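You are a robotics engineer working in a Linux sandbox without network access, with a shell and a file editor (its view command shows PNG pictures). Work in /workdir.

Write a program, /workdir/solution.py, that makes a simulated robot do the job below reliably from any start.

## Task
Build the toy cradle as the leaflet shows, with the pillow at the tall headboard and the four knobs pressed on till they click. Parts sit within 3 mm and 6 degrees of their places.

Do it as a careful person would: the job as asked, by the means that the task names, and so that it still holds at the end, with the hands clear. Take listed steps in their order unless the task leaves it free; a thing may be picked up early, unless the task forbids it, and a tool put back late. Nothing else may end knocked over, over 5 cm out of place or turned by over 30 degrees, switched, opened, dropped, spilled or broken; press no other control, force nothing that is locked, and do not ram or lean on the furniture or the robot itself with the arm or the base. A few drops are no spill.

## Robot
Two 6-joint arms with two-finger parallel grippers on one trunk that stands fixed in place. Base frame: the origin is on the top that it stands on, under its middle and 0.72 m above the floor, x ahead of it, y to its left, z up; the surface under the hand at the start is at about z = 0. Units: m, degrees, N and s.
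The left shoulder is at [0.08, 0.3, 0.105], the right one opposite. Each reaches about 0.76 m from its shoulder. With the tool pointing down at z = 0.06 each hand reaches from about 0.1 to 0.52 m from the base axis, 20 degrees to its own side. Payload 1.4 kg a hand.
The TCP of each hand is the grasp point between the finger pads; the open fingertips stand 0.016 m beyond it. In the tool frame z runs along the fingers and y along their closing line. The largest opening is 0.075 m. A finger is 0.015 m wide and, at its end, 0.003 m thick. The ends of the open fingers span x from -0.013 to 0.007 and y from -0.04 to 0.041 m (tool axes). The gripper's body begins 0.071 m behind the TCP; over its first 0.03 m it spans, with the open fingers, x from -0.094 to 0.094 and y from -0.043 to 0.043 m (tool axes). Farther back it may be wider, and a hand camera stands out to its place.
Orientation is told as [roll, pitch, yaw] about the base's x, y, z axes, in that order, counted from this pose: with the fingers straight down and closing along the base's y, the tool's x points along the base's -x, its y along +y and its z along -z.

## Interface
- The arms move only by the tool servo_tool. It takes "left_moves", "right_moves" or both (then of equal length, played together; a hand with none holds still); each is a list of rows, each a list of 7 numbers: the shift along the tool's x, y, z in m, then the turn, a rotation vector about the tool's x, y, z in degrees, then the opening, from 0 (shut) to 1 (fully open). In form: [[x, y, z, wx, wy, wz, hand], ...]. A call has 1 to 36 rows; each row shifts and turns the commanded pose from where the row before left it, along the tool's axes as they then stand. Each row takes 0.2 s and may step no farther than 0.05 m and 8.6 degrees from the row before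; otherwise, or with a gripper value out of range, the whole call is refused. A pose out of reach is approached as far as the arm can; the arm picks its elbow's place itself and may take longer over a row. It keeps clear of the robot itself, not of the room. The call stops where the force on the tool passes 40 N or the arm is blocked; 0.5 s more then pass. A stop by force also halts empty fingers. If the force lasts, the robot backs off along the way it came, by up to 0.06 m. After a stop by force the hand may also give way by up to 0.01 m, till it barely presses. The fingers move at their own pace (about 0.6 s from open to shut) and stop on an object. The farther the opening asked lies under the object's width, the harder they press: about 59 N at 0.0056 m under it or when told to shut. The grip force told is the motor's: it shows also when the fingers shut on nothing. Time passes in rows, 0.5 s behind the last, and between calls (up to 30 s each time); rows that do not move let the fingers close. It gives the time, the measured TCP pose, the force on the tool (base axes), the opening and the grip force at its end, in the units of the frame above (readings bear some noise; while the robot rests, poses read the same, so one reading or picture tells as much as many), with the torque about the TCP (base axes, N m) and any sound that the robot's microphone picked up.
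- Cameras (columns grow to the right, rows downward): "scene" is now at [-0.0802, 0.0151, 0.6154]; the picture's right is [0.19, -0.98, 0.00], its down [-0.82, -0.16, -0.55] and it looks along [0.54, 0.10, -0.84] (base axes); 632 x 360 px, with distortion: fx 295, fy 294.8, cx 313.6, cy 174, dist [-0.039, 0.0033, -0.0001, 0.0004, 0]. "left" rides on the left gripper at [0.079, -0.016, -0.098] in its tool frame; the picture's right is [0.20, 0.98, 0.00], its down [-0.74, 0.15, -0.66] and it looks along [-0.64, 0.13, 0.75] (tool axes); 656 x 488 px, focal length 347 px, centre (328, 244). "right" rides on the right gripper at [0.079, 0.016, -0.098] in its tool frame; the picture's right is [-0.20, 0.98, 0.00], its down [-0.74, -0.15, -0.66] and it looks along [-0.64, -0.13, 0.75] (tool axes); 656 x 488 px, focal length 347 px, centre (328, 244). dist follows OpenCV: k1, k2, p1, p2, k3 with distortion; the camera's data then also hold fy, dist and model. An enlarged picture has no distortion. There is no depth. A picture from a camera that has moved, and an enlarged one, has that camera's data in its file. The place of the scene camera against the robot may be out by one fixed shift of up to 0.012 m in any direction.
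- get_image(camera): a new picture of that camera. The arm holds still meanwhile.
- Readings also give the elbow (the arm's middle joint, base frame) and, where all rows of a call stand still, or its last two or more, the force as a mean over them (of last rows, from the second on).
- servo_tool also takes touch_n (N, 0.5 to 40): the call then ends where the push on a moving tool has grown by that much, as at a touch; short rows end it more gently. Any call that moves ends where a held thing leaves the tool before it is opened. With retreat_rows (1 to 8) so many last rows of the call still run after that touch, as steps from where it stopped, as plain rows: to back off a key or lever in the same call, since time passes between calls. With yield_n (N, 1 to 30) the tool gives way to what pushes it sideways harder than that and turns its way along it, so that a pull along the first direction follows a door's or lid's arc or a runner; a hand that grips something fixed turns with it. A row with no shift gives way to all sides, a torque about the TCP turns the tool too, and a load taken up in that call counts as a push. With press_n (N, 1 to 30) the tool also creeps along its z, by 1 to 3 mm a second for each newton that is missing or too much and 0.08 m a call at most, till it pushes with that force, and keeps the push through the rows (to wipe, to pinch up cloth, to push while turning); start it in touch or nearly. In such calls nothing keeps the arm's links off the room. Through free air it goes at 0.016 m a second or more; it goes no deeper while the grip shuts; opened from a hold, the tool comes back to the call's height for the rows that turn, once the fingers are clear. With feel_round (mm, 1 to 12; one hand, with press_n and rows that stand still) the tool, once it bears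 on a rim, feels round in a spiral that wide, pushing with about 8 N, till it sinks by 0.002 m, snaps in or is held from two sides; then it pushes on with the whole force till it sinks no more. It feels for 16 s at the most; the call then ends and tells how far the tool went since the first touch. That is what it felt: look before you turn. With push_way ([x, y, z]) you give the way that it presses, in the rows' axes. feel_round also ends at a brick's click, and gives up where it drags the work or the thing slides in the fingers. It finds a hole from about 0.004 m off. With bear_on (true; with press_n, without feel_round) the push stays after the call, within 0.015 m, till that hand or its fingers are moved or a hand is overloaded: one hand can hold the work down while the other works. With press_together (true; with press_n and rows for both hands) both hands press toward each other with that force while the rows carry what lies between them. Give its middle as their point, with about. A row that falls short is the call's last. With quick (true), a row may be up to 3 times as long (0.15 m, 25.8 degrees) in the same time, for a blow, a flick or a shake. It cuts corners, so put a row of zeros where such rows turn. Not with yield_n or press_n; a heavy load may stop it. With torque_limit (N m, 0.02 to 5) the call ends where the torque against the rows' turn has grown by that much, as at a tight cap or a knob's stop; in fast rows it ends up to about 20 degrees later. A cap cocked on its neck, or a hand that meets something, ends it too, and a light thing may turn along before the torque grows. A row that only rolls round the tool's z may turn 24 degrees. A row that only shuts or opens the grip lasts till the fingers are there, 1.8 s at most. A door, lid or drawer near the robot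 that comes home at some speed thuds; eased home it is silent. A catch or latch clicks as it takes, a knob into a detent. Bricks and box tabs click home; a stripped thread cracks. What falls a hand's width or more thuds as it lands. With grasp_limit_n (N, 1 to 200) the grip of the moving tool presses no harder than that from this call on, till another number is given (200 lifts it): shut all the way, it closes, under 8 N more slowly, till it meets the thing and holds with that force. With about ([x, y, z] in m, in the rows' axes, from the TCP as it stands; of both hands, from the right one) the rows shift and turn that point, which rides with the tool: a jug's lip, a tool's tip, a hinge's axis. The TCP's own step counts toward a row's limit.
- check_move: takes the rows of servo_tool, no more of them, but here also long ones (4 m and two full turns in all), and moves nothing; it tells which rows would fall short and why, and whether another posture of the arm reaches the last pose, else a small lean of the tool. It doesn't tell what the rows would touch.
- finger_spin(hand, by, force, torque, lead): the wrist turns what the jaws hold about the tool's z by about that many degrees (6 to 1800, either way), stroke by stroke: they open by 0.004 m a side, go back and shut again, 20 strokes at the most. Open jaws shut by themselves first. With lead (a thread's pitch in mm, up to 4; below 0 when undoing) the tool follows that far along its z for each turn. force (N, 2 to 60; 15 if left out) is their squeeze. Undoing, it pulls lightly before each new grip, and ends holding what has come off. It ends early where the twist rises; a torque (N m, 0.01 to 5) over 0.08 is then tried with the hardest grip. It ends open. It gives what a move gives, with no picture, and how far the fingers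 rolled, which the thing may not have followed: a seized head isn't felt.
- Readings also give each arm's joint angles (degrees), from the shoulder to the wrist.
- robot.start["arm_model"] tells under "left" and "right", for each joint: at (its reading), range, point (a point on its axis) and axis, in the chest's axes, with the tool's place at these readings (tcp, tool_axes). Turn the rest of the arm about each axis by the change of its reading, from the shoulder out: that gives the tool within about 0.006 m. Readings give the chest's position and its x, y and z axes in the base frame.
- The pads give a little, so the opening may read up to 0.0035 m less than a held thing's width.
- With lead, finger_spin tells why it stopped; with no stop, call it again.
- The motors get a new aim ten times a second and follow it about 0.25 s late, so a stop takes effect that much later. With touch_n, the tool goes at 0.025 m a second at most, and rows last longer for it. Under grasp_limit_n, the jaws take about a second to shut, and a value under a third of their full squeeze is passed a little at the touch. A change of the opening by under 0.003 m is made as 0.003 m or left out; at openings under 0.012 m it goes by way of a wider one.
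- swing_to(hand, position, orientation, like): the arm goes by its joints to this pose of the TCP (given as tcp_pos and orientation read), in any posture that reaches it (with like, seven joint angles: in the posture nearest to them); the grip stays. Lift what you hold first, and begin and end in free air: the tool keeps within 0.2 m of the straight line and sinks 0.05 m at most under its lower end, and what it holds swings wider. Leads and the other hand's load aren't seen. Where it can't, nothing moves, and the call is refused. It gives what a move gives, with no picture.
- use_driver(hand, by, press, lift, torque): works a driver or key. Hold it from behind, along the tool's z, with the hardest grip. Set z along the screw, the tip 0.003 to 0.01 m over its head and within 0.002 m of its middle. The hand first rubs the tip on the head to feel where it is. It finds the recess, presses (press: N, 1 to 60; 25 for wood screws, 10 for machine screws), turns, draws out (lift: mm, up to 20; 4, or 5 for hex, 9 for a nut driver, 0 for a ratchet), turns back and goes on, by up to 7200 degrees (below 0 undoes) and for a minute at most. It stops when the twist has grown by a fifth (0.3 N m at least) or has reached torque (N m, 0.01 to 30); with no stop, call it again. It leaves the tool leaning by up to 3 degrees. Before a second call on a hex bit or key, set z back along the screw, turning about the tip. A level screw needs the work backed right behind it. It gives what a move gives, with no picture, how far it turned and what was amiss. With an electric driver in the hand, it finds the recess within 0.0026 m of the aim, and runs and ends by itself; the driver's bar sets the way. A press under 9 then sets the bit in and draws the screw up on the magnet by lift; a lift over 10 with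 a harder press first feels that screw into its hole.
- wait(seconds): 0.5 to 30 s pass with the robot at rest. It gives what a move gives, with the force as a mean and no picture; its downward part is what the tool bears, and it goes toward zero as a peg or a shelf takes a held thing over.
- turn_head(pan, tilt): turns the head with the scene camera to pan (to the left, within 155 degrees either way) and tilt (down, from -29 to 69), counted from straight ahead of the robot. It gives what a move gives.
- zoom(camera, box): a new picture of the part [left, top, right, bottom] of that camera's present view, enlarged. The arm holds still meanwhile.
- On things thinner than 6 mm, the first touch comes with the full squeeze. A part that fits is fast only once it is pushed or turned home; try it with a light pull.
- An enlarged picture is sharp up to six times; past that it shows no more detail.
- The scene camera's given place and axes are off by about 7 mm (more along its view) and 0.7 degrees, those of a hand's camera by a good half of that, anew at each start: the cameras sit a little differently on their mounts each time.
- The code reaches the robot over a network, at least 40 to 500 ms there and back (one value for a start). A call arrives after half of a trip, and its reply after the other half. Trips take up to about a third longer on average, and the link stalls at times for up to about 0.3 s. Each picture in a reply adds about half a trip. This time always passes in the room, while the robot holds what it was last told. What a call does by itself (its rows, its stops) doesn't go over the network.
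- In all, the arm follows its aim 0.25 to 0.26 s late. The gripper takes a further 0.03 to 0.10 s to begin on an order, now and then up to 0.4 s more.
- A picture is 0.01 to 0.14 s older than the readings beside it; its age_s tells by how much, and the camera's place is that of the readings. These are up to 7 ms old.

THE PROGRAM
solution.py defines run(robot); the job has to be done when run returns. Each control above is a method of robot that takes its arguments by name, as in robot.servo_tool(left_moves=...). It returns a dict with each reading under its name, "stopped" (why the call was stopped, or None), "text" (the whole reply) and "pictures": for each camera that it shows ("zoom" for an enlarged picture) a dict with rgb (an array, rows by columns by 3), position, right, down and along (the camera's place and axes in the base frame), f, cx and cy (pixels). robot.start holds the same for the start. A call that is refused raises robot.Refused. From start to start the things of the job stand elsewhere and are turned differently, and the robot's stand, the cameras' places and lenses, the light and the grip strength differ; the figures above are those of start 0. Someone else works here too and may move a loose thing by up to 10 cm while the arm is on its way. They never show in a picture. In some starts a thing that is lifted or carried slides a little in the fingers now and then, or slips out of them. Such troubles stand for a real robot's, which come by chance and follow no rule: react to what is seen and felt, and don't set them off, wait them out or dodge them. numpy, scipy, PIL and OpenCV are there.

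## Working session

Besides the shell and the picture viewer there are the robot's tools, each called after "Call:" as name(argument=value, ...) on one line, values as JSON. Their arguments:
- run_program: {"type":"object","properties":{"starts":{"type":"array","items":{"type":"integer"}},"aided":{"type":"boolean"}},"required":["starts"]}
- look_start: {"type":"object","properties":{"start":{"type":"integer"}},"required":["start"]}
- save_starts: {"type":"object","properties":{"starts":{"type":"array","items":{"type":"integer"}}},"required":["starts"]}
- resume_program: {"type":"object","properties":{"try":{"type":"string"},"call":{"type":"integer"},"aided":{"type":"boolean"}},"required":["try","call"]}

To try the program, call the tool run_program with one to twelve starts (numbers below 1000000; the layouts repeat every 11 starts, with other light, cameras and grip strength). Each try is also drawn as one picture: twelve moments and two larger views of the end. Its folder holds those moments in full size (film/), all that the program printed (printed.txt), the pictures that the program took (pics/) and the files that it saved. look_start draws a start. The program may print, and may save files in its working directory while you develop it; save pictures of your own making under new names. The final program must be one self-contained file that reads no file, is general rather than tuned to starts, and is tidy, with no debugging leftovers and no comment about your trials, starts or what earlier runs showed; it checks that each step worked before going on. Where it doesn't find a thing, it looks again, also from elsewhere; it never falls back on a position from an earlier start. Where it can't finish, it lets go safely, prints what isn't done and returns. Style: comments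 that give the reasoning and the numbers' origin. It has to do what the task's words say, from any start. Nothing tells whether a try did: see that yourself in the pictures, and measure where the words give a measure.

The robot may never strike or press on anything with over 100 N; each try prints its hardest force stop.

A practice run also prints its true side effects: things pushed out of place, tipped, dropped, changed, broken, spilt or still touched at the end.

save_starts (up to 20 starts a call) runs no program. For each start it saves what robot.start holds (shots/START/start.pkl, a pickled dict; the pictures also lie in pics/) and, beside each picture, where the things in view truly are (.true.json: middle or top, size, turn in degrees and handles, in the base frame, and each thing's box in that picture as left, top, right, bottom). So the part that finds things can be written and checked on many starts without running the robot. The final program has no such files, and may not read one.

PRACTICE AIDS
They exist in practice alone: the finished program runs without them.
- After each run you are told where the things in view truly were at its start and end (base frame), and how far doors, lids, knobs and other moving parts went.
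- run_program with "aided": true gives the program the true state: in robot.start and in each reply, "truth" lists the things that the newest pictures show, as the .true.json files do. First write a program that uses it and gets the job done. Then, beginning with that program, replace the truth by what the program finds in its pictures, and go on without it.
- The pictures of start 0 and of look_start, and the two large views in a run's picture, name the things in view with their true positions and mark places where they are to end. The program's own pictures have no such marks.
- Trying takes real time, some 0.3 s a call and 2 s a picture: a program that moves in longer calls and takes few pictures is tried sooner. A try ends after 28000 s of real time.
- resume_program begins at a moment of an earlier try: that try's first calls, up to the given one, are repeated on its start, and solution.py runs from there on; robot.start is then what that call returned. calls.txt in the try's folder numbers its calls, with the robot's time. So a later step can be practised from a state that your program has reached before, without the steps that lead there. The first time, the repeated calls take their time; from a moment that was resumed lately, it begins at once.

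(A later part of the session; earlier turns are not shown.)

```bash
cd /workdir && cat src/a_base.py src/b_shapes.py
```

```text
import math

import cv2
import numpy as np
from scipy.spatial import ConvexHull
from scipy.spatial.transform import Rotation

MM = 0.001
DEG = math.pi / 180


# ---------------------------------------------------------------- poses

def rot(vector):
    return cv2.Rodrigues(np.asarray(vector, float))[0]


def rotvec(matrix):
    return Rotation.from_matrix(matrix).as_rotvec()


def rx(angle):
    return rot([angle * DEG, 0, 0])


def ry(angle):
    return rot([0, angle * DEG, 0])


def rz(angle):
    return rot([0, 0, angle * DEG])


def frame(axes=np.eye(3), origin=(0, 0, 0)):
    pose = np.eye(4)
    pose[:3, :3], pose[:3, 3] = axes, origin
    return pose


def shift(x=0.0, y=0.0, z=0.0):
    return frame(origin=(x, y, z))


def inv(pose):
    return frame(pose[:3, :3].T, -pose[:3, :3].T @ pose[:3, 3])


def apply(pose, points):
    return np.asarray(points) @ pose[:3, :3].T + pose[:3, 3]


def twist(pose):
    """A small pose as six numbers: its shift and its rotation vector."""
    return np.r_[pose[:3, 3], rotvec(pose[:3, :3])]


def untwist(six):
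    return frame(rot(six[3:]), six[:3])


def adjoint(pose):
    """Turns a twist about `pose` into one about the frame that the pose is given in."""
    axes = pose[:3, :3]
    return np.block([[axes, np.cross(pose[:3, 3], axes.T).T], [np.zeros((3, 3)), axes]])


def blend(start, end, part):
    return start @ untwist(part * twist(inv(start) @ end))


def norm(vector):
    return float(np.linalg.norm(vector))


def heading(vector):
    return math.atan2(vector[1], vector[0]) / DEG


def lean(pose):
    """Degrees between a pose's z and the vertical."""
    return math.acos(np.clip(pose[2, 2], -1, 1)) / DEG


def spread(mm, degrees):
    """Standard deviations of a twist, from mm and degrees (one number or three)."""
    return np.r_[np.ones(3) * mm * MM, np.ones(3) * degrees * DEG]


# ---------------------------------------------------------------- the arms

# Lengths, the forearm's built-in bend and the joint ranges are those of robot.start["arm_model"].
SIDE = {"left": 1, "right": -1}
UPPER_ARM, FOREARM, WRIST, BEND, SHOULDER_OUT = 0.264, 0.25224, 0.074, 13.76, 0.02
WRIST_IN_TOOL = np.array([-0.044, 0, -0.1663])
RANGES = np.array([[-148, 173], [-88, 118], [2, 175], [-88, 88], [2, 178], [-118, 118]])
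DOWN = np.diag([-1.0, 1, -1])


def arm_base(hand):
    return np.array([0.06, 0.3 * SIDE[hand], 0.1053])


def forward(hand, joints):
    side = SIDE[hand]
    a, b, c, d, e, f = joints
    slopes = np.array([b, b + c - BEND, b + c + d]) * DEG
    links = np.array([UPPER_ARM, FOREARM, WRIST])
    plane = rz(-side * a)
    wrist = arm_base(hand) + plane @ [SHOULDER_OUT + links @ np.sin(slopes), 0, links @ np.cos(slopes)]
    axes = plane @ ry(b + c + d - 180) @ rx(side * (e - 90)) @ rz(side * f) @ DOWN
    return frame(axes, wrist - axes @ WRIST_IN_TOOL)


def inverse(hand, pose):
    """Elbow-up joint angles for a tool pose; the arm stretched toward it if it is too far."""
    side = SIDE[hand]
    wrist = apply(pose, WRIST_IN_TOOL) - arm_base(hand)
    bearing = heading(wrist)
    m = rz(-bearing) @ pose[:3, :3] @ DOWN
    roll = math.asin(min(1, max(-1, -m[1, 2])))
    pitch, spin = math.atan2(m[0, 2], m[2, 2]), math.atan2(m[1, 0], m[1, 1])
    out = math.hypot(wrist[0], wrist[1]) - SHOULDER_OUT + WRIST * math.sin(pitch)
    up = wrist[2] + WRIST * math.cos(pitch)
    k = min(1, max(-1, (out * out + up * up - UPPER_ARM ** 2 - FOREARM ** 2) / (2 * UPPER_ARM * FOREARM)))
    b = (math.atan2(out, up) - math.atan2(FOREARM * math.sqrt(1 - k * k), UPPER_ARM + FOREARM * k)) / DEG
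    c = math.acos(k) / DEG + BEND
    return np.array([-side * bearing, b, c, pitch / DEG + 180 - b - c, 90 + side * roll / DEG, side * spin / DEG])


def leeway(joints):
    """Degrees to the nearest joint end; an elbow within 20 degrees of straight counts as one."""
    return min((joints - RANGES[:, 0]).min(), (RANGES[:, 1] - joints).min(), joints[2] - BEND - 20)


def tool(origin, yaw=0.0, tilt=0.0):
    """Tool pose with the camera looking toward `yaw` and the fingers tilted that way from straight down."""
    return frame(rz(yaw) @ ry(-tilt) @ DOWN, origin)


def camera_mount(hand):
    """The hand camera (right, down, along) in the tool frame, as the robot tells it."""
    side = SIDE[hand]
    axes = np.array([[0.2035 * side, 0.9792, 0], [-0.739, 0.153 * side, -0.656], [-0.6425, 0.133 * side, 0.7548]])
    return frame(Rotation.from_matrix(axes.T).as_matrix(), [0.0787, -0.0167 * side, -0.097])


# ---------------------------------------------------------------- shapes

TABLE, WOOD, PINK, WHITE, BROWN, FOAM, DARK, HOLE = range(8)


class Solid:
    """A convex piece of one colour, given by its corners in mm. Vague ones only hide and obstruct."""

    def __init__(self, corners, colour, vague=False):
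        hull = ConvexHull(np.asarray(corners, float) * MM)
        self.colour, self.vague = colour, vague
        self.corners = hull.points[hull.vertices]
        self.low, self.high, self.centre = hull.min_bound, hull.max_bound, self.corners.mean(0)
        self.radius = np.linalg.norm(self.corners - self.centre, axis=1).max()
        self.planes = np.unique(hull.equations.round(7), axis=0)
        face = np.repeat(np.arange(len(hull.simplices)), 3)
        other = hull.neighbors.ravel()
        ends = hull.simplices[:, [[1, 2], [2, 0], [0, 1]]].reshape(-1, 2)
        keep = (face < other) & ((hull.equations[face, :3] * hull.equations[other, :3]).sum(1) < 0.99999)
        self.edges = hull.points[ends[keep]]
        self.sides = np.stack([hull.equations[face[keep]], hull.equations[other[keep]]], 1)
        # Points along the edges, about 4 mm apart (more on large pieces), to test for collisions.
        spacing = max(4 * MM, self.radius / 15)
        points = np.vstack([np.linspace(a, b, 2 + int(2 * norm(b - a) / spacing)) for a, b in self.edges])
        self.skin = points[np.unique(np.floor(points / spacing), axis=0, return_index=True)[1]]

    def outline(self, eye):
        """The edges between a face that the eye sees and one that it doesn't."""
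        facing = self.sides @ np.r_[eye, 1] > 0
        return self.edges[facing[:, 0] != facing[:, 1]]

    def entry(self, eye, rays):
        """How far along each unit ray the solid begins (inf on a miss)."""
        found = np.full(len(rays), np.inf)
        to_centre = self.centre - eye
        near = np.flatnonzero(to_centre @ to_centre - (rays @ to_centre) ** 2 < self.radius ** 2)
        if len(near):
            rate = rays[near] @ self.planes[:, :3].T + 1e-12
            cross = -(self.planes @ np.r_[eye, 1]) / rate
            first, last = np.where(rate < 0, cross, -np.inf).max(1), np.where(rate > 0, cross, np.inf).min(1)
            found[near] = np.where((first < last) & (first > 0), first, np.inf)
        return found

    def gap(self, points):
        """A lower bound on each point's distance to the solid (negative inside)."""
        return (points @ self.planes[:, :3].T + self.planes[:, 3]).max(1)


def block(centre, size, colour, bevel=0.0, vague=False):
    """A box standing on `centre`, with its edges taken off by `bevel`."""
    signs = np.array([[x, y, z] for x in (-1, 1) for y in (-1, 1) for z in (-1, 1)])
    corners = [signs * (np.array(size) / 2 - bevel * (1 - axis)) for axis in np.eye(3)]
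    return Solid(np.vstack(corners) + centre + [0, 0, size[2] / 2], colour, vague)


def turned(profile, colour, x=0.0, y=0.0):
    """A convex turned piece from (radius, height) pairs."""
    angles = np.arange(32) * math.pi / 16
    return Solid([[x + r * math.cos(a), y + r * math.sin(a), z] for r, z in profile for a in angles], colour)


def slab(outline, x, thickness, colour, vague=False):
    """A plate across x, from the (y, z) corners of one half."""
    return Solid([[x + s * thickness / 2, t * y, z] for y, z in outline for s in (-1, 1) for t in (-1, 1)],
                 colour, vague)


def hole(radius, x, y, z):
    return turned([(radius, z), (radius, z + 0.02)], HOLE, x, y)


def pegs(y, top):
    """The 8 mm peg under a post or spindle and the 6.6 mm peg on it; both end in a chamfer."""
    return [turned([(2.8, -11), (4, -9.8), (4, 0)], WOOD, 0, y),
            turned([(3.3, 66), (3.3, top - 1.1), (2.2, top)], WOOD, 0, y)]


def end_board(outline):
    posts = [block((0, y, 0), (14, 14, 66), WHITE, 0.6) for y in (-45, 45)]
    return posts + pegs(-45, 85) + pegs(45, 85) + [slab(outline, 0, 7, WHITE)]


def finger(side):
    """A finger, a wedge with its pad in the tool's plane y = 0: levels of (z, far x, inner y, outer y)."""
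    levels = [(16, -5, 0, 2.7), (-11, -29, 0, 7.55), (-36, -55, 2, 18), (-44, -64, 2, 22), (-68, -96, 2, 24)]
    return [Solid([[x, side * y, z] for z, far, inner, outer in levels[k:k + 2] for x in (5.5, far)
                   for y in (inner, outer)], DARK, vague=k > 0) for k in range(4)]


# All sizes in mm, measured in enlarged pictures. A part's origin is the middle of the face it rests
# on in the finished cradle, and its x runs along the cradle, toward the headboard.
HOLE_X, HOLE_Y = (-84, -28, 28, 84), 45
SHAPES = {
    "floor": [block((0, 0, 20.2), (192, 112, 15.8), WOOD)]
    + [slab([(78, 20), (78, 14), (60, 5), (40, 0)], x, 12, WOOD, vague=True) for x in (-68, 68)]
    + [hole(4.2, x, y, 36) for x in HOLE_X for y in (-HOLE_Y, HOLE_Y)],
    "holder": [block((0, 0, 0.2), (186, 120, 15.8), BROWN)],
    "headboard": end_board([(38, 7), (38, 54), (31, 68), (24, 77.5), (16, 82.5), (8, 85.3), (0, 86)]),
    "footboard": end_board([(38, 7), (38, 53.5), (20, 55.3), (0, 56)]),
    "spindle": pegs(0, 74) + [turned([(7, 0), (7, 5), (5.3, 9)], PINK), turned([(5.3, 57), (7, 61), (7, 66)], PINK),
                              turned([(5.3, 9), (7.55, 22), (7.55, 44), (5.3, 57)], PINK)],
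    "mattress": [block((0, 0, 0), (148, 58, 15.5), FOAM, 2.6), block((52.8, 0, 15.5), (33.6, 46.2, 10.5), WHITE, 3)],
    "rail": [block((0, 0, 0.2), (190, 16.1, 9.8), WHITE)] + [hole(3.75, x, 0, 10) for x in HOLE_X],
    "knob": [turned([(8.45, 0), (8.45, 8)], PINK),
             turned([(8.3, 8), (10, 13.4), (10, 18.8), (8.8, 20.8), (4, 24)], PINK)],
    # An A3 sheet leaning back on a prop; the origin is the middle of its lower edge.
    "leaflet": [Solid([[x + t, y, z] for x, z in ((0, 0), (154, 258)) for y in (-210, 210) for t in (0, 1)], WHITE),
                Solid([[x, y, z] for x, z in ((6, 0), (156, 250), (193, 0)) for y in (-205, 205)], WHITE, vague=True)],
    "finger+": finger(1),
    "finger-": finger(-1),
    # The gripper's body, the wrist, and the camera on its boom.
    "palm": [block(centre, size, DARK, vague=True) for centre, size in (
        ((-44, 0, -101), (104, 110, 35)), ((-44, 0, -210), (70, 70, 110)), ((30, 0, -135), (90, 50, 25)))]
    + [Solid([[x, y, z] for x, z in ((95, -80), (61, -110), (78, -131), (112, -100)) for y in (-40, 40)], DARK, vague=True)],
    "link": [block((0, 0, -30), (85, 85, 320), DARK, 15, vague=True)],
    "foot": [block((0, 0, 0), (110, 110, 130), DARK, 15, vague=True), block((0, 0, 0), (75, 200, 6), DARK, vague=True)],
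    "mast": [block((-20, 0, 0), (110, 100, 45), DARK, 10, vague=True), block((-30, 0, 0), (80, 60, 300), DARK, vague=True)],
}


class Body:
    """Some solids at a pose."""

    def __init__(self, solids, pose):
        self.solids, self.pose = solids, pose

    def moved(self, move):
        return Body(self.solids, move @ self.pose)

    def corners(self):
        return apply(self.pose, np.vstack([solid.corners for solid in self.solids]))


def skin(bodies):
    return np.vstack([apply(body.pose, solid.skin) for body in bodies for solid in body.solids if solid.colour != HOLE])


def clearance(points, bodies, enough):
    """The least distance from the points to the bodies, up to `enough`."""
    for body in bodies:
        corners = body.corners()
        close = points[((points > corners.min(0) - enough) & (points < corners.max(0) + enough)).all(1)]
        own = apply(inv(body.pose), close)
        for solid in body.solids if len(own) else []:
            near = own[((own > solid.low - enough) & (own < solid.high + enough)).all(1)]
            if len(near) and solid.colour != HOLE:
                enough = min(enough, solid.gap(near).min())
        if enough < 0:
            break
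    return enough


class Obstacles:
    def __init__(self, bodies):
        self.bodies, self.points = bodies, skin(bodies)

    def gap(self, load, poses, enough):
        """How near some bodies in the tool's frame come to the obstacles over these tool poses.

        Edges are tried against solids both ways round, as a peg can pierce a face between its edges.
        """
        own = skin(load)
        moved = np.vstack([apply(pose, own) for pose in poses])
        enough = clearance(moved, self.bodies, enough)
        near = self.points[((self.points > moved.min(0) - enough) & (self.points < moved.max(0) + enough)).all(1)]
        return enough if enough < 0 else clearance(np.vstack([apply(inv(pose), near) for pose in poses]), load, enough)


def gripper(pose, width):
    return [Body(SHAPES["finger+"], pose @ shift(y=width / 2)), Body(SHAPES["finger-"], pose @ shift(y=-width / 2)),
            Body(SHAPES["palm"], pose)]


def links(hand, joints):
    """An arm's foot, upper arm and forearm."""
    plane = frame(rz(-SIDE[hand] * joints[0]), arm_base(hand)) @ shift(x=SHOULDER_OUT)
    upper = plane @ frame(ry(joints[1]))
    fore = upper @ frame(ry(joints[2] - BEND), (0, 0, UPPER_ARM))
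    return [Body(SHAPES["foot"], shift(*arm_base(hand)[:2])), Body(SHAPES["link"], upper), Body(SHAPES["link"], fore)]


def cast(bodies, eye, rays):
    """Distance to the first solid on each unit ray, and its colour."""
    depth, colour = np.full(len(rays), np.inf), np.full(len(rays), TABLE)
    for body in bodies:
        own_eye, own_rays = apply(inv(body.pose), eye), rays @ body.pose[:3, :3]
        for solid in body.solids:
            entry = solid.entry(own_eye, own_rays)
            nearer = entry < depth
            depth[nearer], colour[nearer] = entry[nearer], solid.colour
    return depth, colour
```

```bash
cd /workdir && cat src/c_sight.py src/d_belief.py
```

```text
# ---------------------------------------------------------------- pictures

# Hue as (log red/green, log blue/green), which shading hardly changes: each colour's mean, and how
# far it strays across and along the line from grey to it.
HUES = {TABLE: (-0.15, 0.09, 0.05, 0.09), FOAM: (-0.13, 0.06, 0.05, 0.08), WOOD: (0.20, -0.50, 0.055, 0.17),
        PINK: (0.44, -0.01, 0.09, 0.17), WHITE: (0.04, -0.10, 0.05, 0.10), BROWN: (0.33, -0.42, 0.06, 0.13),
        DARK: (0.03, -0.07, 0.06, 0.10)}


def step(value, width):
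    return 0.5 + 0.5 * np.tanh(value / width)


def shades(rgb):
    """Hue and log brightness; the 8 keeps the grain of black pixels from counting as colour."""
    lifted = rgb + 8
    return np.stack([np.log(lifted[..., 0] / lifted[..., 1]), np.log(lifted[..., 2] / lifted[..., 1]),
                     np.log(lifted.mean(-1))], -1)


def lookup(image, pixels):
    flat = pixels.reshape(-1, 2)
    padded = np.zeros(((len(flat) // 512 + 1) * 512, 2), np.float32)
    padded[:len(flat)] = flat
    values = cv2.remap(image, padded.reshape(-1, 512, 2), None, cv2.INTER_LINEAR, borderMode=cv2.BORDER_REPLICATE)
    return values.reshape(len(padded), -1)[:len(flat)].reshape(pixels.shape[:-1] + image.shape[2:])


class Shot:
    """A picture without distortion, and the pose of its camera."""

    def __init__(self, picture, pose):
        self.pose, self.f = pose, picture["f"]
        # Pixel (0, 0) has its middle at (0.5, 0.5) in the camera's data.
        self.middle = np.array([picture["cx"], picture["cy"]]) - 0.5
        self.rgb = cv2.GaussianBlur(picture["rgb"].astype(np.float32), (0, 0), 0.7)
        self.size = np.array(self.rgb.shape[1::-1])
        self.shades = shades(self.rgb)
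        # Exposure differs from picture to picture, so brightness counts from that of the blue top.
        blue = self.shades[self.shades[..., 1] - self.shades[..., 0] > 0.15]
        self.level = np.median(blue[:, 2] if len(blue) > 500 else self.shades[..., 2])
        self.maps = {}

    def project(self, points):
        local = apply(inv(self.pose), points)
        depth = np.maximum(local[..., 2:], 0.005)
        return local[..., :2] / depth * self.f + self.middle, depth[..., 0]

    def rays(self, pixels):
        local = np.c_[(np.atleast_2d(pixels) - self.middle) / self.f, np.ones(len(np.atleast_2d(pixels)))]
        return local / np.linalg.norm(local, axis=1)[:, None] @ self.pose[:3, :3].T

    def at_height(self, pixels, z):
        rays, eye = self.rays(pixels), self.pose[:3, 3]
        return eye + rays * ((z - eye[2]) / np.minimum(rays[:, 2], -0.01))[:, None]

    def shows(self, pixels, border=0):
        return ((pixels > border) & (pixels < self.size - 1 - border)).all(-1)

    def likeness(self, colour, shade):
        """0 to 1: how well these shades suit a colour."""
        u, v, across, along = HUES[colour]
        way = np.array([u, v]) / math.hypot(u, v)
        du, dv, light = shade[..., 0] - u, shade[..., 1] - v, shade[..., 2] - self.level
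        off = ((du * way[0] + dv * way[1]) / along) ** 2 + ((du * way[1] - dv * way[0]) / across) ** 2
        hue = 1 / (1 + (off / 3) ** 2)
        if colour == WHITE:
            return hue * step(light + 0.15, 0.25)
        if colour == DARK:
            return hue * step(-0.15 - light, 0.25)
        if colour == FOAM:
            return hue * step(light - 0.1, 0.3)
        return hue

    def map(self, colour, blur=0):
        if (colour, blur) not in self.maps:
            self.maps[colour, blur] = (cv2.GaussianBlur(self.map(colour), (0, 0), blur) if blur else
                                       self.likeness(colour, self.shades).astype(np.float32))
        return self.maps[colour, blur]


class Marks:
    """Points along the visible outlines of some bodies in one shot, with outward normals and colours."""

    def __init__(self, shot, bodies, others, spacing=4.0, most=500):
        self.shot, eye = shot, shot.pose[:3, 3]
        ends, centres, colours, holes = [], [], [], []
        for body in bodies:
            own_eye = apply(inv(body.pose), eye)
            for solid in body.solids:
                if not solid.vague:
                    edges = apply(body.pose, solid.outline(own_eye))
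                    ends.append(edges)
                    centres += [apply(body.pose, solid.centre)] * len(edges)
                    # A hole's rim is an edge of the face around it, with something darker beyond.
                    colours += [body.solids[0].colour if solid.colour == HOLE else solid.colour] * len(edges)
                    holes += [solid.colour == HOLE] * len(edges)
        ends = np.vstack(ends)
        pixels, depth = shot.project(ends)
        along = pixels[:, 1] - pixels[:, 0]
        length = np.linalg.norm(along, axis=1) * (depth.min(1) > 0.02)
        total = np.cumsum(length)
        at = np.arange(spacing / 2, total[-1], max(spacing, total[-1] / 5000))
        edge = np.searchsorted(total, at)
        part = ((total[edge] - at) / length[edge])[:, None]
        points = ends[edge, 0] * part + ends[edge, 1] * (1 - part)
        pixels, depth = shot.project(points)
        normals = along[edge][:, ::-1] * [1, -1] / length[edge, None]
        normals *= np.sign(((pixels - shot.project(np.array(centres)[edge])[0]) * normals).sum(1))[:, None]
        colours, holes = np.array(colours)[edge], np.array(holes)[edge]
        keep = np.flatnonzero(shot.shows(pixels, 3))
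        keep = keep[::1 + len(keep) // (3 * most)]
        # A mark counts if nothing hides it and another colour lies just beyond it.
        n, distance = len(keep), np.linalg.norm(points[keep] - eye, axis=1)
        probes = np.vstack([pixels[keep] + side * normals[keep] for side in (-0.3, 2.0)])
        hit, seen = cast(list(bodies) + list(others), eye, shot.rays(probes))
        own = np.where(holes[keep], HOLE, colours[keep])
        good = (seen[:n] == own) & (hit[:n] > distance - 0.004) & (seen[n:] != own)
        good &= (hit[n:] > distance - 0.003) | (seen[n:] != DARK)
        keep = keep[good]
        keep = keep[::1 + len(keep) // most]
        self.points, self.colours, self.holes = points[keep], colours[keep], holes[keep]
        self.normals = normals[keep] * np.where(self.holes, -1, 1)[:, None]

    def __len__(self):
        return len(self.points)

    def contrast(self, points, blur):
        """For sets of moved marks: how much more of their colour lies inside than outside."""
        pixels = self.shot.project(points)[0]
        gain = np.zeros(pixels.shape[:-1])
        for colour in set(self.colours):
            mine, image = self.colours == colour, self.shot.map(colour, blur)
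            out = self.normals[mine] * blur
            gain[:, mine] = lookup(image, pixels[:, mine] - out) - lookup(image, pixels[:, mine] + out)
        return gain * self.shot.shows(pixels)

    def edges(self, radius):
        """Candidate edges along each normal: their offsets in pixels, and how well each suits its mark."""
        shot = self.shot
        offsets = np.arange(-radius - 3, radius + 4)
        line = shot.project(self.points)[0][:, None] + offsets[:, None] * self.normals[:, None]
        sideways = self.normals[:, None, ::-1] * [1, -1]
        rgb = sum(lookup(shot.rgb, line + k * sideways) for k in (-1, 0, 1)) / 3
        shade = shades(rgb)
        slope = np.linalg.norm(rgb[:, 2:] - rgb[:, :-2], axis=2)
        before, here, after = slope[:, 1:-3], slope[:, 2:-2], slope[:, 3:-1]
        peak = (here >= before) & (here > after)
        exact = offsets[3:-3] + 0.5 * (after - before) / np.maximum(2 * here - before - after, 1e-6) * peak
        inner, outer = (shade[:, :-6] + shade[:, 1:-5]) / 2, (shade[:, 6:] + shade[:, 5:-1]) / 2
        jump = (((inner - outer) * [1, 1, 0.6]) ** 2).sum(2)
        suits = np.zeros_like(jump)
        for colour in set(self.colours):
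            mine = self.colours == colour
            inside, outside = shot.likeness(colour, inner[mine]), shot.likeness(colour, outer[mine])
            suits[mine] = np.sqrt(inside) * (1 - 0.7 * outside * ~self.holes[mine, None])
        suits[self.holes] *= step(inner[self.holes, :, 2] - outer[self.holes, :, 2] - 0.1, 0.08)
        return exact, peak * suits * jump / (jump + 0.1 ** 2)


class Fit:
    """Moves bodies together till their outlines lie on the edges in a shot.

    The move is a twist about `anchor` with the covariance `prior`. Afterwards `pose` is the moved
    anchor, `support` the share of marks that found an edge, `surprise` the move in standard
    deviations, and `information` and `pull` what the picture alone says about a further twist.
    """

    def __init__(self, shot, bodies, others, anchor, prior):
        self.shot, self.bodies, self.others, self.anchor = shot, bodies, others, anchor
        self.prior = prior + np.diag(spread(0.05, 0.02) ** 2)
        self.twist, self.support, self.surprise = np.zeros(6), 0.0, 0.0
        self.search()
        for radius in (6, 3, 2):
            self.settle(radius)

    @property
    def pose(self):
        return self.anchor @ untwist(self.twist)

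    def moved(self):
        return [body.moved(self.pose @ inv(self.anchor)) for body in self.bodies]

    def search(self):
        """A shrinking cloud of random moves finds the right valley on blurred colour maps."""
        random = np.random.default_rng(0)
        marks = Marks(self.shot, self.bodies, self.others, spacing=5, most=160)
        local, stiffness = apply(inv(self.anchor), marks.points), np.linalg.inv(self.prior)
        cloud = self.prior
        for _ in range(10 if len(marks) > 5 else 0):
            twists = self.twist + random.standard_normal((300, 6)) @ np.linalg.cholesky(cloud).T
            turns = Rotation.from_rotvec(twists[:, 3:]).as_matrix()
            points = apply(self.anchor, local @ turns.transpose(0, 2, 1) + twists[:, None, :3])
            scatter = np.percentile((self.shot.project(points[:40])[0] * marks.normals).sum(2).std(0), 75)
            if scatter < 1.2:
                break
            score = marks.contrast(points, 2 ** int(np.clip(math.log2(scatter), 1, 4))).mean(1)
            best = twists[np.argsort(0.002 * (twists @ stiffness * twists).sum(1) - score)[:30]]
            self.twist, cloud = best.mean(0), 0.25 * cloud + 0.9 * np.cov(best.T)

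    def settle(self, radius):
        """Weighted least squares on the edges within `radius` pixels, trusting nearer ones more and more."""
        shot, here = self.shot, self.pose
        self.marks = marks = Marks(shot, self.moved(), self.others)
        if len(marks) < 8:
            self.support = 0.0
            return
        pixels, depth = shot.project(marks.points)
        local = apply(inv(here), marks.points)
        rates = [((shot.project(apply(here @ untwist(1e-5 * axis), local))[0] - pixels) * marks.normals).sum(1) / 1e-5
                 for axis in np.eye(6)]
        # A third of a pixel for the picture and 0.15 mm for the shapes. Blur and glare also move all
        # edges in or out alike, which would pass for distance; that is a seventh unknown.
        noise = np.hypot(0.35, 0.15 * MM * shot.f / depth)
        rates = np.array(rates + [0.6 * noise]).T
        offsets, suits = marks.edges(radius)
        stiffness, change = np.eye(7), np.zeros(7)
        stiffness[:6, :6] = np.linalg.inv(self.prior)
        for width in np.geomspace(radius / 2, 0.5, 7):
            miss = offsets - (rates @ change)[:, None]
            votes = suits * np.exp(-0.5 * miss ** 2 / (width ** 2 + noise ** 2)[:, None])
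            strength = votes.sum(1)
            aim = (votes * offsets).sum(1) / (strength + 1e-9)
            # Neighbouring marks err together, so four count as one.
            weighted = rates.T * strength / (strength + 0.15) / noise ** 2 / 4
            information, pull = weighted @ rates, weighted @ aim
            change = np.linalg.solve(information + stiffness, pull - stiffness @ np.r_[self.twist, 0])
        share = information[:6, 6] / (information[6, 6] + 1)
        self.information = information[:6, :6] - np.outer(share, information[6, :6])
        self.pull = pull[:6] - share * pull[6] - self.information @ change[:6]
        self.twist = twist(untwist(self.twist) @ untwist(change[:6]))
        self.surprise = math.sqrt(self.twist @ stiffness[:6, :6] @ self.twist)
        self.hits = strength > 0.15
        self.support = float(self.hits.mean())

    def fill(self):
        """How much of the area that the bodies should show has their colour."""
        shot, bodies = self.shot, self.moved()
        corners = np.clip(shot.project(np.vstack([body.corners() for body in bodies]))[0], 0, shot.size - 1)
        pixels = np.random.default_rng(0).uniform(corners.min(0), corners.max(0), (1500, 2))
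        eye, rays = shot.pose[:3, 3], shot.rays(pixels)
        depth, colours = cast(bodies, eye, rays)
        seen = (depth < cast(self.others, eye, rays)[0]) & (colours != HOLE)
        votes = [lookup(shot.map(colour), pixels[seen & (colours == colour)]) for colour in set(colours[seen])]
        return float((np.concatenate(votes) > 0.2).mean()) if votes else 0.0


# ---------------------------------------------------------------- what is known, and how well

class Belief:
    """One Kalman filter over all poses and calibrations. A pose errs by a twist in its own frame."""

    def __init__(self):
        self.value, self.slot, self.covariance = {}, {}, np.zeros((0, 0))

    def set(self, name, value, variance):
        if name not in self.slot:
            self.slot[name] = len(self.covariance) + np.arange(len(variance))
            self.covariance = np.pad(self.covariance, (0, len(variance)))
        self.value[name] = value
        self.loosen(name, variance, keep=0)

    def loosen(self, name, variance, keep=1.0):
        slot = self.slot[name]
        self.covariance[slot] *= keep
        self.covariance[:, slot] *= keep
        self.covariance[np.ix_(slot, slot)] += variance

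    @staticmethod
    def nudged(value, change):
        return value + change if value.ndim == 1 else value @ untwist(change)

    def rates(self, function, names):
        """How the pose that `function` gives twists with each unknown."""
        rates, back = np.zeros((6, len(self.covariance))), inv(function())
        for name in set(names):
            value, slot = self.value[name], self.slot[name]
            for column, axis in zip(slot, np.eye(len(slot))):
                self.value[name] = self.nudged(value, 1e-5 * axis)
                rates[:, column] = twist(back @ function()) / 1e-5
            self.value[name] = value
        return rates

    def doubt(self, function, names):
        rates = self.rates(function, names)
        return rates @ self.covariance @ rates.T

    def observe(self, function, names, fit):
        """Takes in a fit of the pose that `function` gives; repeated, as first errors are large."""
        # However many pixels agree, one picture is not trusted to better than this.
        damping = np.linalg.inv(np.eye(6) + fit.information @ np.diag(spread(0.1, 0.08) ** 2))
        information, pull = damping @ fit.information, damping @ fit.pull
        seen, start, change = inv(fit.shot.pose) @ fit.pose, dict(self.value), np.zeros(len(self.covariance))
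        for _ in range(3 if norm(fit.twist[3:]) > DEG else 1):
            rates = self.rates(function, names)
            reach = self.covariance @ rates.T
            gain = reach @ np.linalg.inv(np.eye(6) + information @ rates @ reach)
            change = gain @ (pull - information @ (twist(inv(seen) @ function()) - rates @ change))
            self.value = {name: self.nudged(value, change[self.slot[name]]) for name, value in start.items()}
        shrunk = self.covariance - gain @ information @ reach.T
        self.covariance = (shrunk + shrunk.T) / 2


class Placed:
    """Something with an uncertain pose, in the room or on its parent."""

    def __init__(self, belief, parent, local, sigma):
        self.belief = belief
        self.put(parent, local, sigma)

    def put(self, parent, local, sigma):
        self.parent = parent
        self.belief.set(self, untwist(twist(local)), np.zeros((6, 6)))
        self.loosen(sigma)

    def loosen(self, sigma):
        """Adds doubt along the parent's axes, turning about the pivot."""
        local = self.belief.value[self]
        carry = adjoint(inv(local) @ shift(*self.pivot()))
        self.belief.loosen(self, carry @ np.diag(sigma ** 2) @ carry.T)

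    def pivot(self):
        return self.local()[:3, 3]

    def local(self):
        return self.belief.value[self]

    def pose(self):
        return self.parent.pose() @ self.local() if self.parent else self.local()

    def names(self):
        return [self] + (self.parent.names() if self.parent else [])


class Thing(Placed):
    """A part, the cradle's floor or the holder. `done` once it sits in its place in the cradle."""

    def __init__(self, belief, kind, parent, local, sigma):
        self.kind, self.done = kind, False
        super().__init__(belief, parent, local, sigma)

    def held(self):
        return isinstance(self.parent, Arm)

    def pivot(self):
        return PINCH if self.held() else super().pivot()

    def body(self):
        return Body(SHAPES[self.kind], self.pose())


class Camera(Placed):
    def __init__(self, robot, name, belief, parent, local, sigma):
        super().__init__(belief, parent, local, sigma)
        self.robot, self.name, self.lens = robot, name, robot.start["pictures"][name]
        self.size = np.array(self.lens["rgb"].shape[1::-1])

    def whole(self):
        """The scene camera's lens distorts, but not in an enlargement, even of the whole view."""
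        if self.parent:
            return Shot(self.robot.get_image(camera=self.name)["pictures"][self.name], self.pose())
        return self.zoom(np.zeros(2), self.size)

    def zoom(self, low, high):
        reply = self.robot.zoom(camera=self.name, box=[float(edge) for edge in (*low, *high)])
        return Shot(reply["pictures"]["zoom"], self.pose())

    def close_up(self, points, margin):
        """A picture of these points and `margin` around them, enlarged at most the six times that stay sharp."""
        local = apply(inv(self.pose()), points)
        flat = local[:, :2] / np.maximum(local[:, 2:], 0.02)
        square = np.minimum((flat ** 2).sum(1, keepdims=True), 2)
        k1, k2 = self.lens.get("dist", (0, 0))[:2]
        pixels = flat * (1 + k1 * square + k2 * square ** 2) * self.lens["f"] + [self.lens["cx"], self.lens["cy"]]
        pixels = np.clip(pixels, 0, self.size)
        span = np.ptp(pixels, axis=0) + 2 * margin * self.lens["f"] / max(local[:, 2].mean(), 0.05)
        half = self.size / 2 * np.clip((span / self.size).max(), 1 / 6, 1)
        middle = np.clip((pixels.min(0) + pixels.max(0)) / 2, half, self.size - half)
        return self.zoom(middle - half, middle + half)
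```

```bash
cd /workdir && cat src/e_arm.py src/f_world.py
```

```text
# ---------------------------------------------------------------- moving an arm

# How far each joint's command may stray before friction lets it follow, in degrees, and the joints'
# stiffness in N m a radian; both from the readings as small moves and presses are made.
STICTION = np.array([0.55, 1.1, 0.95, 0.8, 0.7, 0.75])
STIFFNESS = np.array([80, 80, 80, 10, 10, 10])
# With the elbow shaken against the other joints the fingertips stay nearly where they are.
SHAKE = STICTION * [1, 1, -1, 1, 1, 1]
FULL_OPENING, FINGERTIP = 75 * MM, 16 * MM
FIRM, GENTLE = 200, 8
PINCH = np.array([0, 0, 8 * MM])


class Setback(Exception):
    """Something didn't go as planned; looking and planning anew may mend it."""


class Arm(Placed):
    """An arm's true tool pose is its readings, plus joint offsets and flex, plus a local remainder."""

    REMAINDER = spread(1.2, 0.25)

    def __init__(self, robot, hand, belief):
        super().__init__(belief, None, np.eye(4), self.REMAINDER)
        self.robot, self.hand = robot, hand
        # The readings are told to be 2 to 6 degrees off, most of it in the wrist. Flex is in degrees a metre.
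        belief.set(hand, np.zeros(9), np.diag(np.array([0.6, 1.2, 1.5, 1.5, 1.5, 3, 2, 2, 3]) ** 2))
        self.camera = Camera(robot, hand, belief, self, camera_mount(hand), spread([3.5, 3.5, 3.5], 0.3))
        self.joints = self.command = self.reading(robot.start)
        self.width = self.opening = robot.start[hand + "_width"]
        self.sag, self.force, self.clicks = np.zeros(6), np.zeros(3), 0

    def reading(self, reply):
        axes = Rotation.from_euler("xyz", reply[self.hand + "_orientation"], degrees=True).as_matrix() @ DOWN
        return inverse(self.hand, frame(axes, reply[self.hand + "_tcp_pos"]))

    def offsets(self, joints):
        """True less read angles; shoulder, elbow and wrist bend with the level length of what they carry."""
        known = self.belief.value[self.hand]
        slopes = (np.cumsum(joints[1:4]) - [0, BEND, 0]) * DEG
        levers = np.cumsum((np.array([UPPER_ARM, FOREARM, 0.15]) * np.sin(slopes))[::-1])[::-1]
        return known[:6] + np.r_[0, known[6:] * (levers - [0.4, 0.3, 0.05]), 0, 0]

    def pose_at(self, joints):
        return forward(self.hand, joints + self.offsets(joints)) @ self.local()

    def pose(self):
        return self.pose_at(self.joints)

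    def aim(self, pose):
        """The readings at which the tool truly has this pose."""
        true = inverse(self.hand, pose @ inv(self.local()))
        return true - self.offsets(true - self.offsets(true))

    def names(self):
        return [self, self.hand]

    def pivot(self):
        return np.zeros(3)

    def bodies(self):
        return gripper(self.pose(), self.width) + links(self.hand, self.joints)

    def note(self, reply, slack):
        """Takes in a reply. What was learnt of the remainder fades over 0.2 m or 60 degrees of travel."""
        joints = self.reading(reply)
        travel = twist(inv(forward(self.hand, self.joints)) @ forward(self.hand, joints))
        keep = math.exp(-norm(travel[:3]) / 0.2 - norm(travel[3:]) / (60 * DEG))
        self.belief.value[self] = untwist(keep * twist(self.local()))
        self.belief.loosen(self, np.diag((1 - keep ** 2) * self.REMAINDER ** 2 + slack ** 2), keep)
        self.joints, self.width = joints, reply[self.hand + "_width"]
        self.force = np.array(reply.get(self.hand + "_mean force") or reply[self.hand + "_wrist_force"])
        self.clicks += "click" in reply["text"]

    def rows(self, start, end):
        """Rows from one command to another, evenly in the joints, within 35 mm and 7 degrees each."""
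        count = 1
        while True:
            poses = [forward(self.hand, joints) for joints in np.linspace(start, end, count + 1)]
            steps = np.array([twist(inv(a) @ b) for a, b in zip(poses, poses[1:])]) / spread(1000, 1)
            excess = max(np.linalg.norm(steps[:, :3], axis=1).max() / 0.035, np.linalg.norm(steps[:, 3:], axis=1).max() / 7)
            if excess <= 1:
                return [step.tolist() + [min(1.0, self.opening / FULL_OPENING)] for step in steps]
            count = math.ceil(count * excess)

    def play(self, commands, slack=spread(0.7, 0.1), **options):
        """Commands these joint angles in turn. `slack` is how far gear play may leave the tool from its reading."""
        rows = [row for a, b in zip([self.command] + commands, commands) for row in self.rows(a, b)]
        for first in range(0, len(rows), 36):
            reply = self.robot.servo_tool(**{self.hand + "_moves": rows[first:first + 36]}, **options)
            self.note(reply, slack)
            if reply["stopped"]:
                # A stop sets the command to the reading.
                self.command = self.joints
                raise Setback(reply["stopped"])
        self.command = commands[-1]

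    def glide(self, path):
        """Goes through these readings, each joint's command led by its friction so that the tool keeps to them."""
        leads = STICTION * np.clip(np.diff([self.joints] + path, axis=0) / 0.3, -0.8, 0.8)
        self.play([joints + self.sag + lead for joints, lead in zip(path, leads)] + [path[-1] + self.sag + leads[-1]])

    def shake(self, joints, sizes):
        """Rocks the command about these angles, two rows to a side; the joints end up in the middle of their friction."""
        centre = joints + self.sag
        self.play([centre + SHAKE * size * (-1) ** k for k, size in enumerate(sizes) for _ in range(2)] + [centre] * 2,
                  spread(0.25, 0.04))

    def settle(self, joints):
        """Comes to rest at these readings, to about half a millimetre once the sag here is known."""
        self.shake(joints, np.linspace(1.8, 0.5, 14))
        self.sag = self.sag + 0.65 * np.clip(joints - self.joints, -2, 2)

    def raised(self, joints, height):
        """These readings with the shoulder alone turned to lift the pinch by about `height`."""
        lever = norm(apply(forward(self.hand, joints), PINCH)[:2] - arm_base(self.hand)[:2]) - SHOULDER_OUT
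        return joints - [0, height / lever / DEG, 0, 0, 0, 0]

    def lower(self, height):
        """Sinks by the shoulder alone, so friction keeps the other joints just where they have settled.

        If something is in the way, the push ends at about 3 N.
        """
        goal, command = self.raised(self.joints, -height)[1], self.command.copy()
        command[1] = goal + self.sag[1] + 0.5 * STICTION[1]
        for _ in range(4):
            self.play(list(np.linspace(self.command, command, 4)[1:]), spread(0.1, 0.02))
            if goal - self.joints[1] < 0.06:
                break
            command[1] += min(goal - self.joints[1], 0.45)

    def wind_up(self, force):
        """How far the command must lead each joint for the pinch to exert this force and no other."""
        places = [apply(forward(self.hand, self.joints + 0.01 * axis), PINCH) for axis in np.eye(6)]
        levers = (np.array(places) - apply(forward(self.hand, self.joints), PINCH)) / (0.01 * DEG)
        return levers @ force / STIFFNESS / DEG

    def relax(self):
        self.play([self.joints + self.sag] * 2)

    def open(self, opening):
        self.opening = opening
        self.play([self.command], spread(0.1, 0.02))

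    def shut(self, force):
        """A gentle grip closes slowly, so it gets more rows."""
        self.opening = 0.0
        self.play([self.command] * (1 if force == FIRM else 12), spread(0.1, 0.02), grasp_limit_n=force)


# ---------------------------------------------------------------- finding things and keeping track of them

# Where the boards and spindles stand in the holder, and how many of each part the leaflet lists.
IN_HOLDER = [("headboard", 71.2, 0), ("footboard", 21.1, 0)] + [("spindle", x, y) for x in (-29, -75) for y in (-30, 30)]
ON_TABLE = ["mattress", "rail", "rail", "knob", "knob", "knob", "knob"]
# Doubts as (x, y, z in mm; about x, y, z in degrees).
IN_ITS_HOLE = spread(0.15, 0.15)
JUST_SPOTTED = spread([8, 8, 0.1], [0.05, 0.05, 5])
NUDGED = spread([3, 3, 0], [0, 0, 2])
SHOVED = spread([15, 15, 0], [0, 0, 10])
SLID = spread([5, 0.3, 5], [1, 10, 1])
# How much of its outline and area must match before a thing counts as found. Many small pink things
# pass for a knob in part, and a leaflet is white against a pale wall.
PROOF = {"knob": 0.85, "leaflet": 0.5}
# The grid on the table in which things are sought.
PLAN_CELL = 0.003
PLAN = np.stack(np.mgrid[-0.02:0.76:PLAN_CELL, -0.75:0.75:PLAN_CELL], -1)


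class World:
    """The robot's cameras and arms, and the things they have seen."""

    def __init__(self, robot):
        self.robot, self.belief, self.things = robot, Belief(), []
        self.arms = [Arm(robot, hand, self.belief) for hand in SIDE]
        self.told = np.eye(4)
        # Its place is told to be off by 7 mm, more along its view, and a fixed 12 mm at most, and by 0.7 degrees.
        self.scene = Camera(robot, "scene", self.belief, None, self.told, spread([9, 9, 14], 0.6))

    def turn_head(self, pan, tilt):
        """The camera's error turns along with it."""
        self.robot.turn_head(pan=pan, tilt=tilt)
        picture = self.robot.get_image(camera="scene")["pictures"]["scene"]
        axes = Rotation.from_matrix(np.array([picture["right"], picture["down"], picture["along"]]).T).as_matrix()
        told, self.told = self.told, frame(axes, picture["position"])
        self.belief.value[self.scene] = self.told @ inv(told) @ self.scene.local()
        self.scene.loosen(spread(2, 0.2))

    def of_kind(self, kind):
        return [thing for thing in self.things if thing.kind == kind]

    def family(self, thing):
        return [thing] + [other for other in self.things if other.parent is thing]

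    def bodies(self, but=()):
        return [Body(SHAPES["mast"], np.eye(4))] + [thing.body() for thing in self.things if thing not in but] + [
            body for arm in self.arms if arm not in but for body in arm.bodies()]

    def occluders(self, camera, but=()):
        """All that may hide something from a camera, which its own housing doesn't."""
        arm = camera.parent
        if not arm:
            return self.bodies(but)
        palm = Body(SHAPES["palm"][:1], arm.pose())
        return self.bodies([arm, *but]) + [palm] + ([] if arm in but else arm.bodies()[:2])

    def measure(self, shot, camera, thing, extra=None):
        """Fits a thing and what sits on it, or an arm's fingers, allowing for the `extra` doubt."""
        kept = self.belief.covariance.copy()
        if extra is not None:
            thing.loosen(extra)
        prior = self.belief.doubt(lambda: inv(camera.pose()) @ thing.pose(), camera.names() + thing.names())
        self.belief.covariance, shot.pose = kept, camera.pose()
        group = [thing] if thing in self.arms else self.family(thing)
        bodies = thing.bodies()[:2] if thing in self.arms else [member.body() for member in group]
        return Fit(shot, bodies, self.occluders(camera, group), thing.pose(), prior)

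    def accept(self, fit, camera, thing, extra=None):
        if extra is not None:
            thing.loosen(extra)
        self.belief.observe(lambda: inv(camera.pose()) @ thing.pose(), camera.names() + thing.names(), fit)

    def see(self, shot, camera, thing, extras=()):
        """Looks for a thing where it is expected, then with each of the wider doubts in turn.

        A wider doubt has to earn its place by explaining clearly more of the outline.
        Returns whether the thing is there, or None if too little of it shows to tell.
        """
        best, best_score, chosen = None, -np.inf, None
        for extra in (None, *extras):
            fit = self.measure(shot, camera, thing, extra)
            if extra is None and len(fit.marks) < 20:
                return None
            score = fit.support - 0.05 * max(0, fit.surprise - 4)
            if score > best_score + 0.06 and len(fit.marks) >= 20:
                best, best_score, chosen = fit, score, extra
            if best_score > 0.8:
                break
        if best_score < 0.5 or best.fill() < 0.6:
            return False
        self.accept(best, camera, thing, chosen)
        return True

    def close_up(self, camera, *things):
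        points = np.vstack([member.body().corners() for thing in things for member in self.family(thing)])
        return camera.close_up(points, 0.02)

    def plan_view(self, shot, colour, height):
        """A colour's map as seen from above, at some height, without what known things hide."""
        pixels, depth = shot.project(np.dstack([PLAN, np.full(PLAN.shape[:2], height)]))
        image = shot.map(colour).copy()
        for body in self.bodies():
            for solid in body.solids:
                corners, ahead = shot.project(apply(body.pose, solid.corners))
                if ahead.min() > 0.05:
                    cv2.fillConvexPoly(image, cv2.convexHull(corners.clip(-9999, 9999).round().astype(np.int32)), 0)
        return lookup(image, pixels) * shot.shows(pixels) * (depth > 0.02)

    def guesses(self, shot, bodies, flatten, yaws):
        """The poses on the table where the colours of these bodies stand out most, best first."""
        patches = {}
        for body in bodies:
            for solid in body.solids:
                if not solid.vague and solid.colour != HOLE and (solid.colour != WOOD or solid.radius > 0.05):
                    patches.setdefault(solid.colour, []).append(apply(body.pose, solid.corners) * flatten)
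        views = {colour: self.plan_view(shot, colour, np.mean([np.ptp(c[:, 2]) * 0.7 + c[:, 2].min() for c in patch]))
                 for colour, patch in patches.items()}
        table = self.plan_view(shot, TABLE, 0)
        half = 6 + int(np.linalg.norm(np.vstack(sum(patches.values(), []))[:, :2], axis=1).max() / PLAN_CELL)
        best, best_yaw = np.full(table.shape, -1.0), np.zeros(table.shape)
        for yaw in yaws:
            masks = {colour: np.zeros((2 * half + 1,) * 2, np.uint8) for colour in patches}
            for colour, patch in patches.items():
                for corners in patch:
                    cells = ((corners @ rz(yaw).T)[:, 1::-1] / PLAN_CELL + half) * 16
                    cv2.fillConvexPoly(masks[colour], cv2.convexHull(cells.astype(np.int32)), 1, shift=4)
            whole = np.maximum.reduce(list(masks.values()))
            ring = cv2.dilate(whole, np.ones((9, 9))) - cv2.dilate(whole, np.ones((3, 3)))
            score = 0.3 * cv2.filter2D(table, -1, ring / ring.sum(dtype=np.float32))
            for colour, mask in masks.items():
                score += cv2.filter2D(views[colour], -1, (mask / mask.sum() - ring / ring.sum()).astype(np.float32)) / len(masks)
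            best_yaw[score > best] = yaw
            best = np.maximum(best, score)
        found = []
        for _ in range(6):
            cell = np.unravel_index(best.argmax(), best.shape)
            found.append((best[cell], frame(rz(best_yaw[cell]), (*PLAN[cell], 0))))
            cv2.circle(best, (int(cell[1]), int(cell[0])), max(7, half // 3), -1, -1)
        return found

    def add(self, kind, parent=None, local=np.eye(4), sigma=JUST_SPOTTED):
        self.things.append(Thing(self.belief, kind, parent, local, sigma))
        return self.things[-1]

    def confirm(self, camera, thing, poses, doubt, shot=None):
        """Tries a thing at some guessed poses near each other, in one enlarged picture."""
        trials, known = [], [other.body() for other in self.things if other not in self.family(thing)]
        for pose in poses:
            thing.put(None, pose, doubt)
            shot = shot or self.close_up(camera, thing)
            fit = self.measure(shot, camera, thing)
            trials.append((min(fit.support, fit.fill()) * (len(fit.marks) >= 20), fit, pose))
        score, fit, pose = max(trials, key=lambda trial: trial[0])
        if score < PROOF.get(thing.kind, 0.65) or clearance(skin(fit.moved()), known, 0) < -8 * MM:
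            return False
        thing.put(None, pose, doubt)
        self.accept(fit, camera, thing)
        return True

    def seek(self, camera, overview, thing):
        """Finds a thing that stands on the table anew, with all that sits on it."""
        group, leaflet = self.family(thing), thing.kind == "leaflet"
        bodies = [member.body().moved(inv(thing.pose())) for member in group]
        self.things = [other for other in self.things if other not in group]
        overview.pose = camera.pose()
        # A leaflet faces the robot, and only its lower part has the table to both sides.
        guesses = self.guesses(overview, bodies, *(([0.7, 1, 0], range(-42, 43, 6)) if leaflet else (1, range(0, 360, 6))))
        self.things += group
        for score, pose in guesses:
            poses = [pose, pose @ frame(rz(180))] if len(group) > 1 else [pose]
            if score > 0.25 and self.confirm(camera, thing, poses, JUST_SPOTTED + SHOVED * leaflet, overview if leaflet else None):
                return True
        self.things = [other for other in self.things if other not in group]
        return False
```

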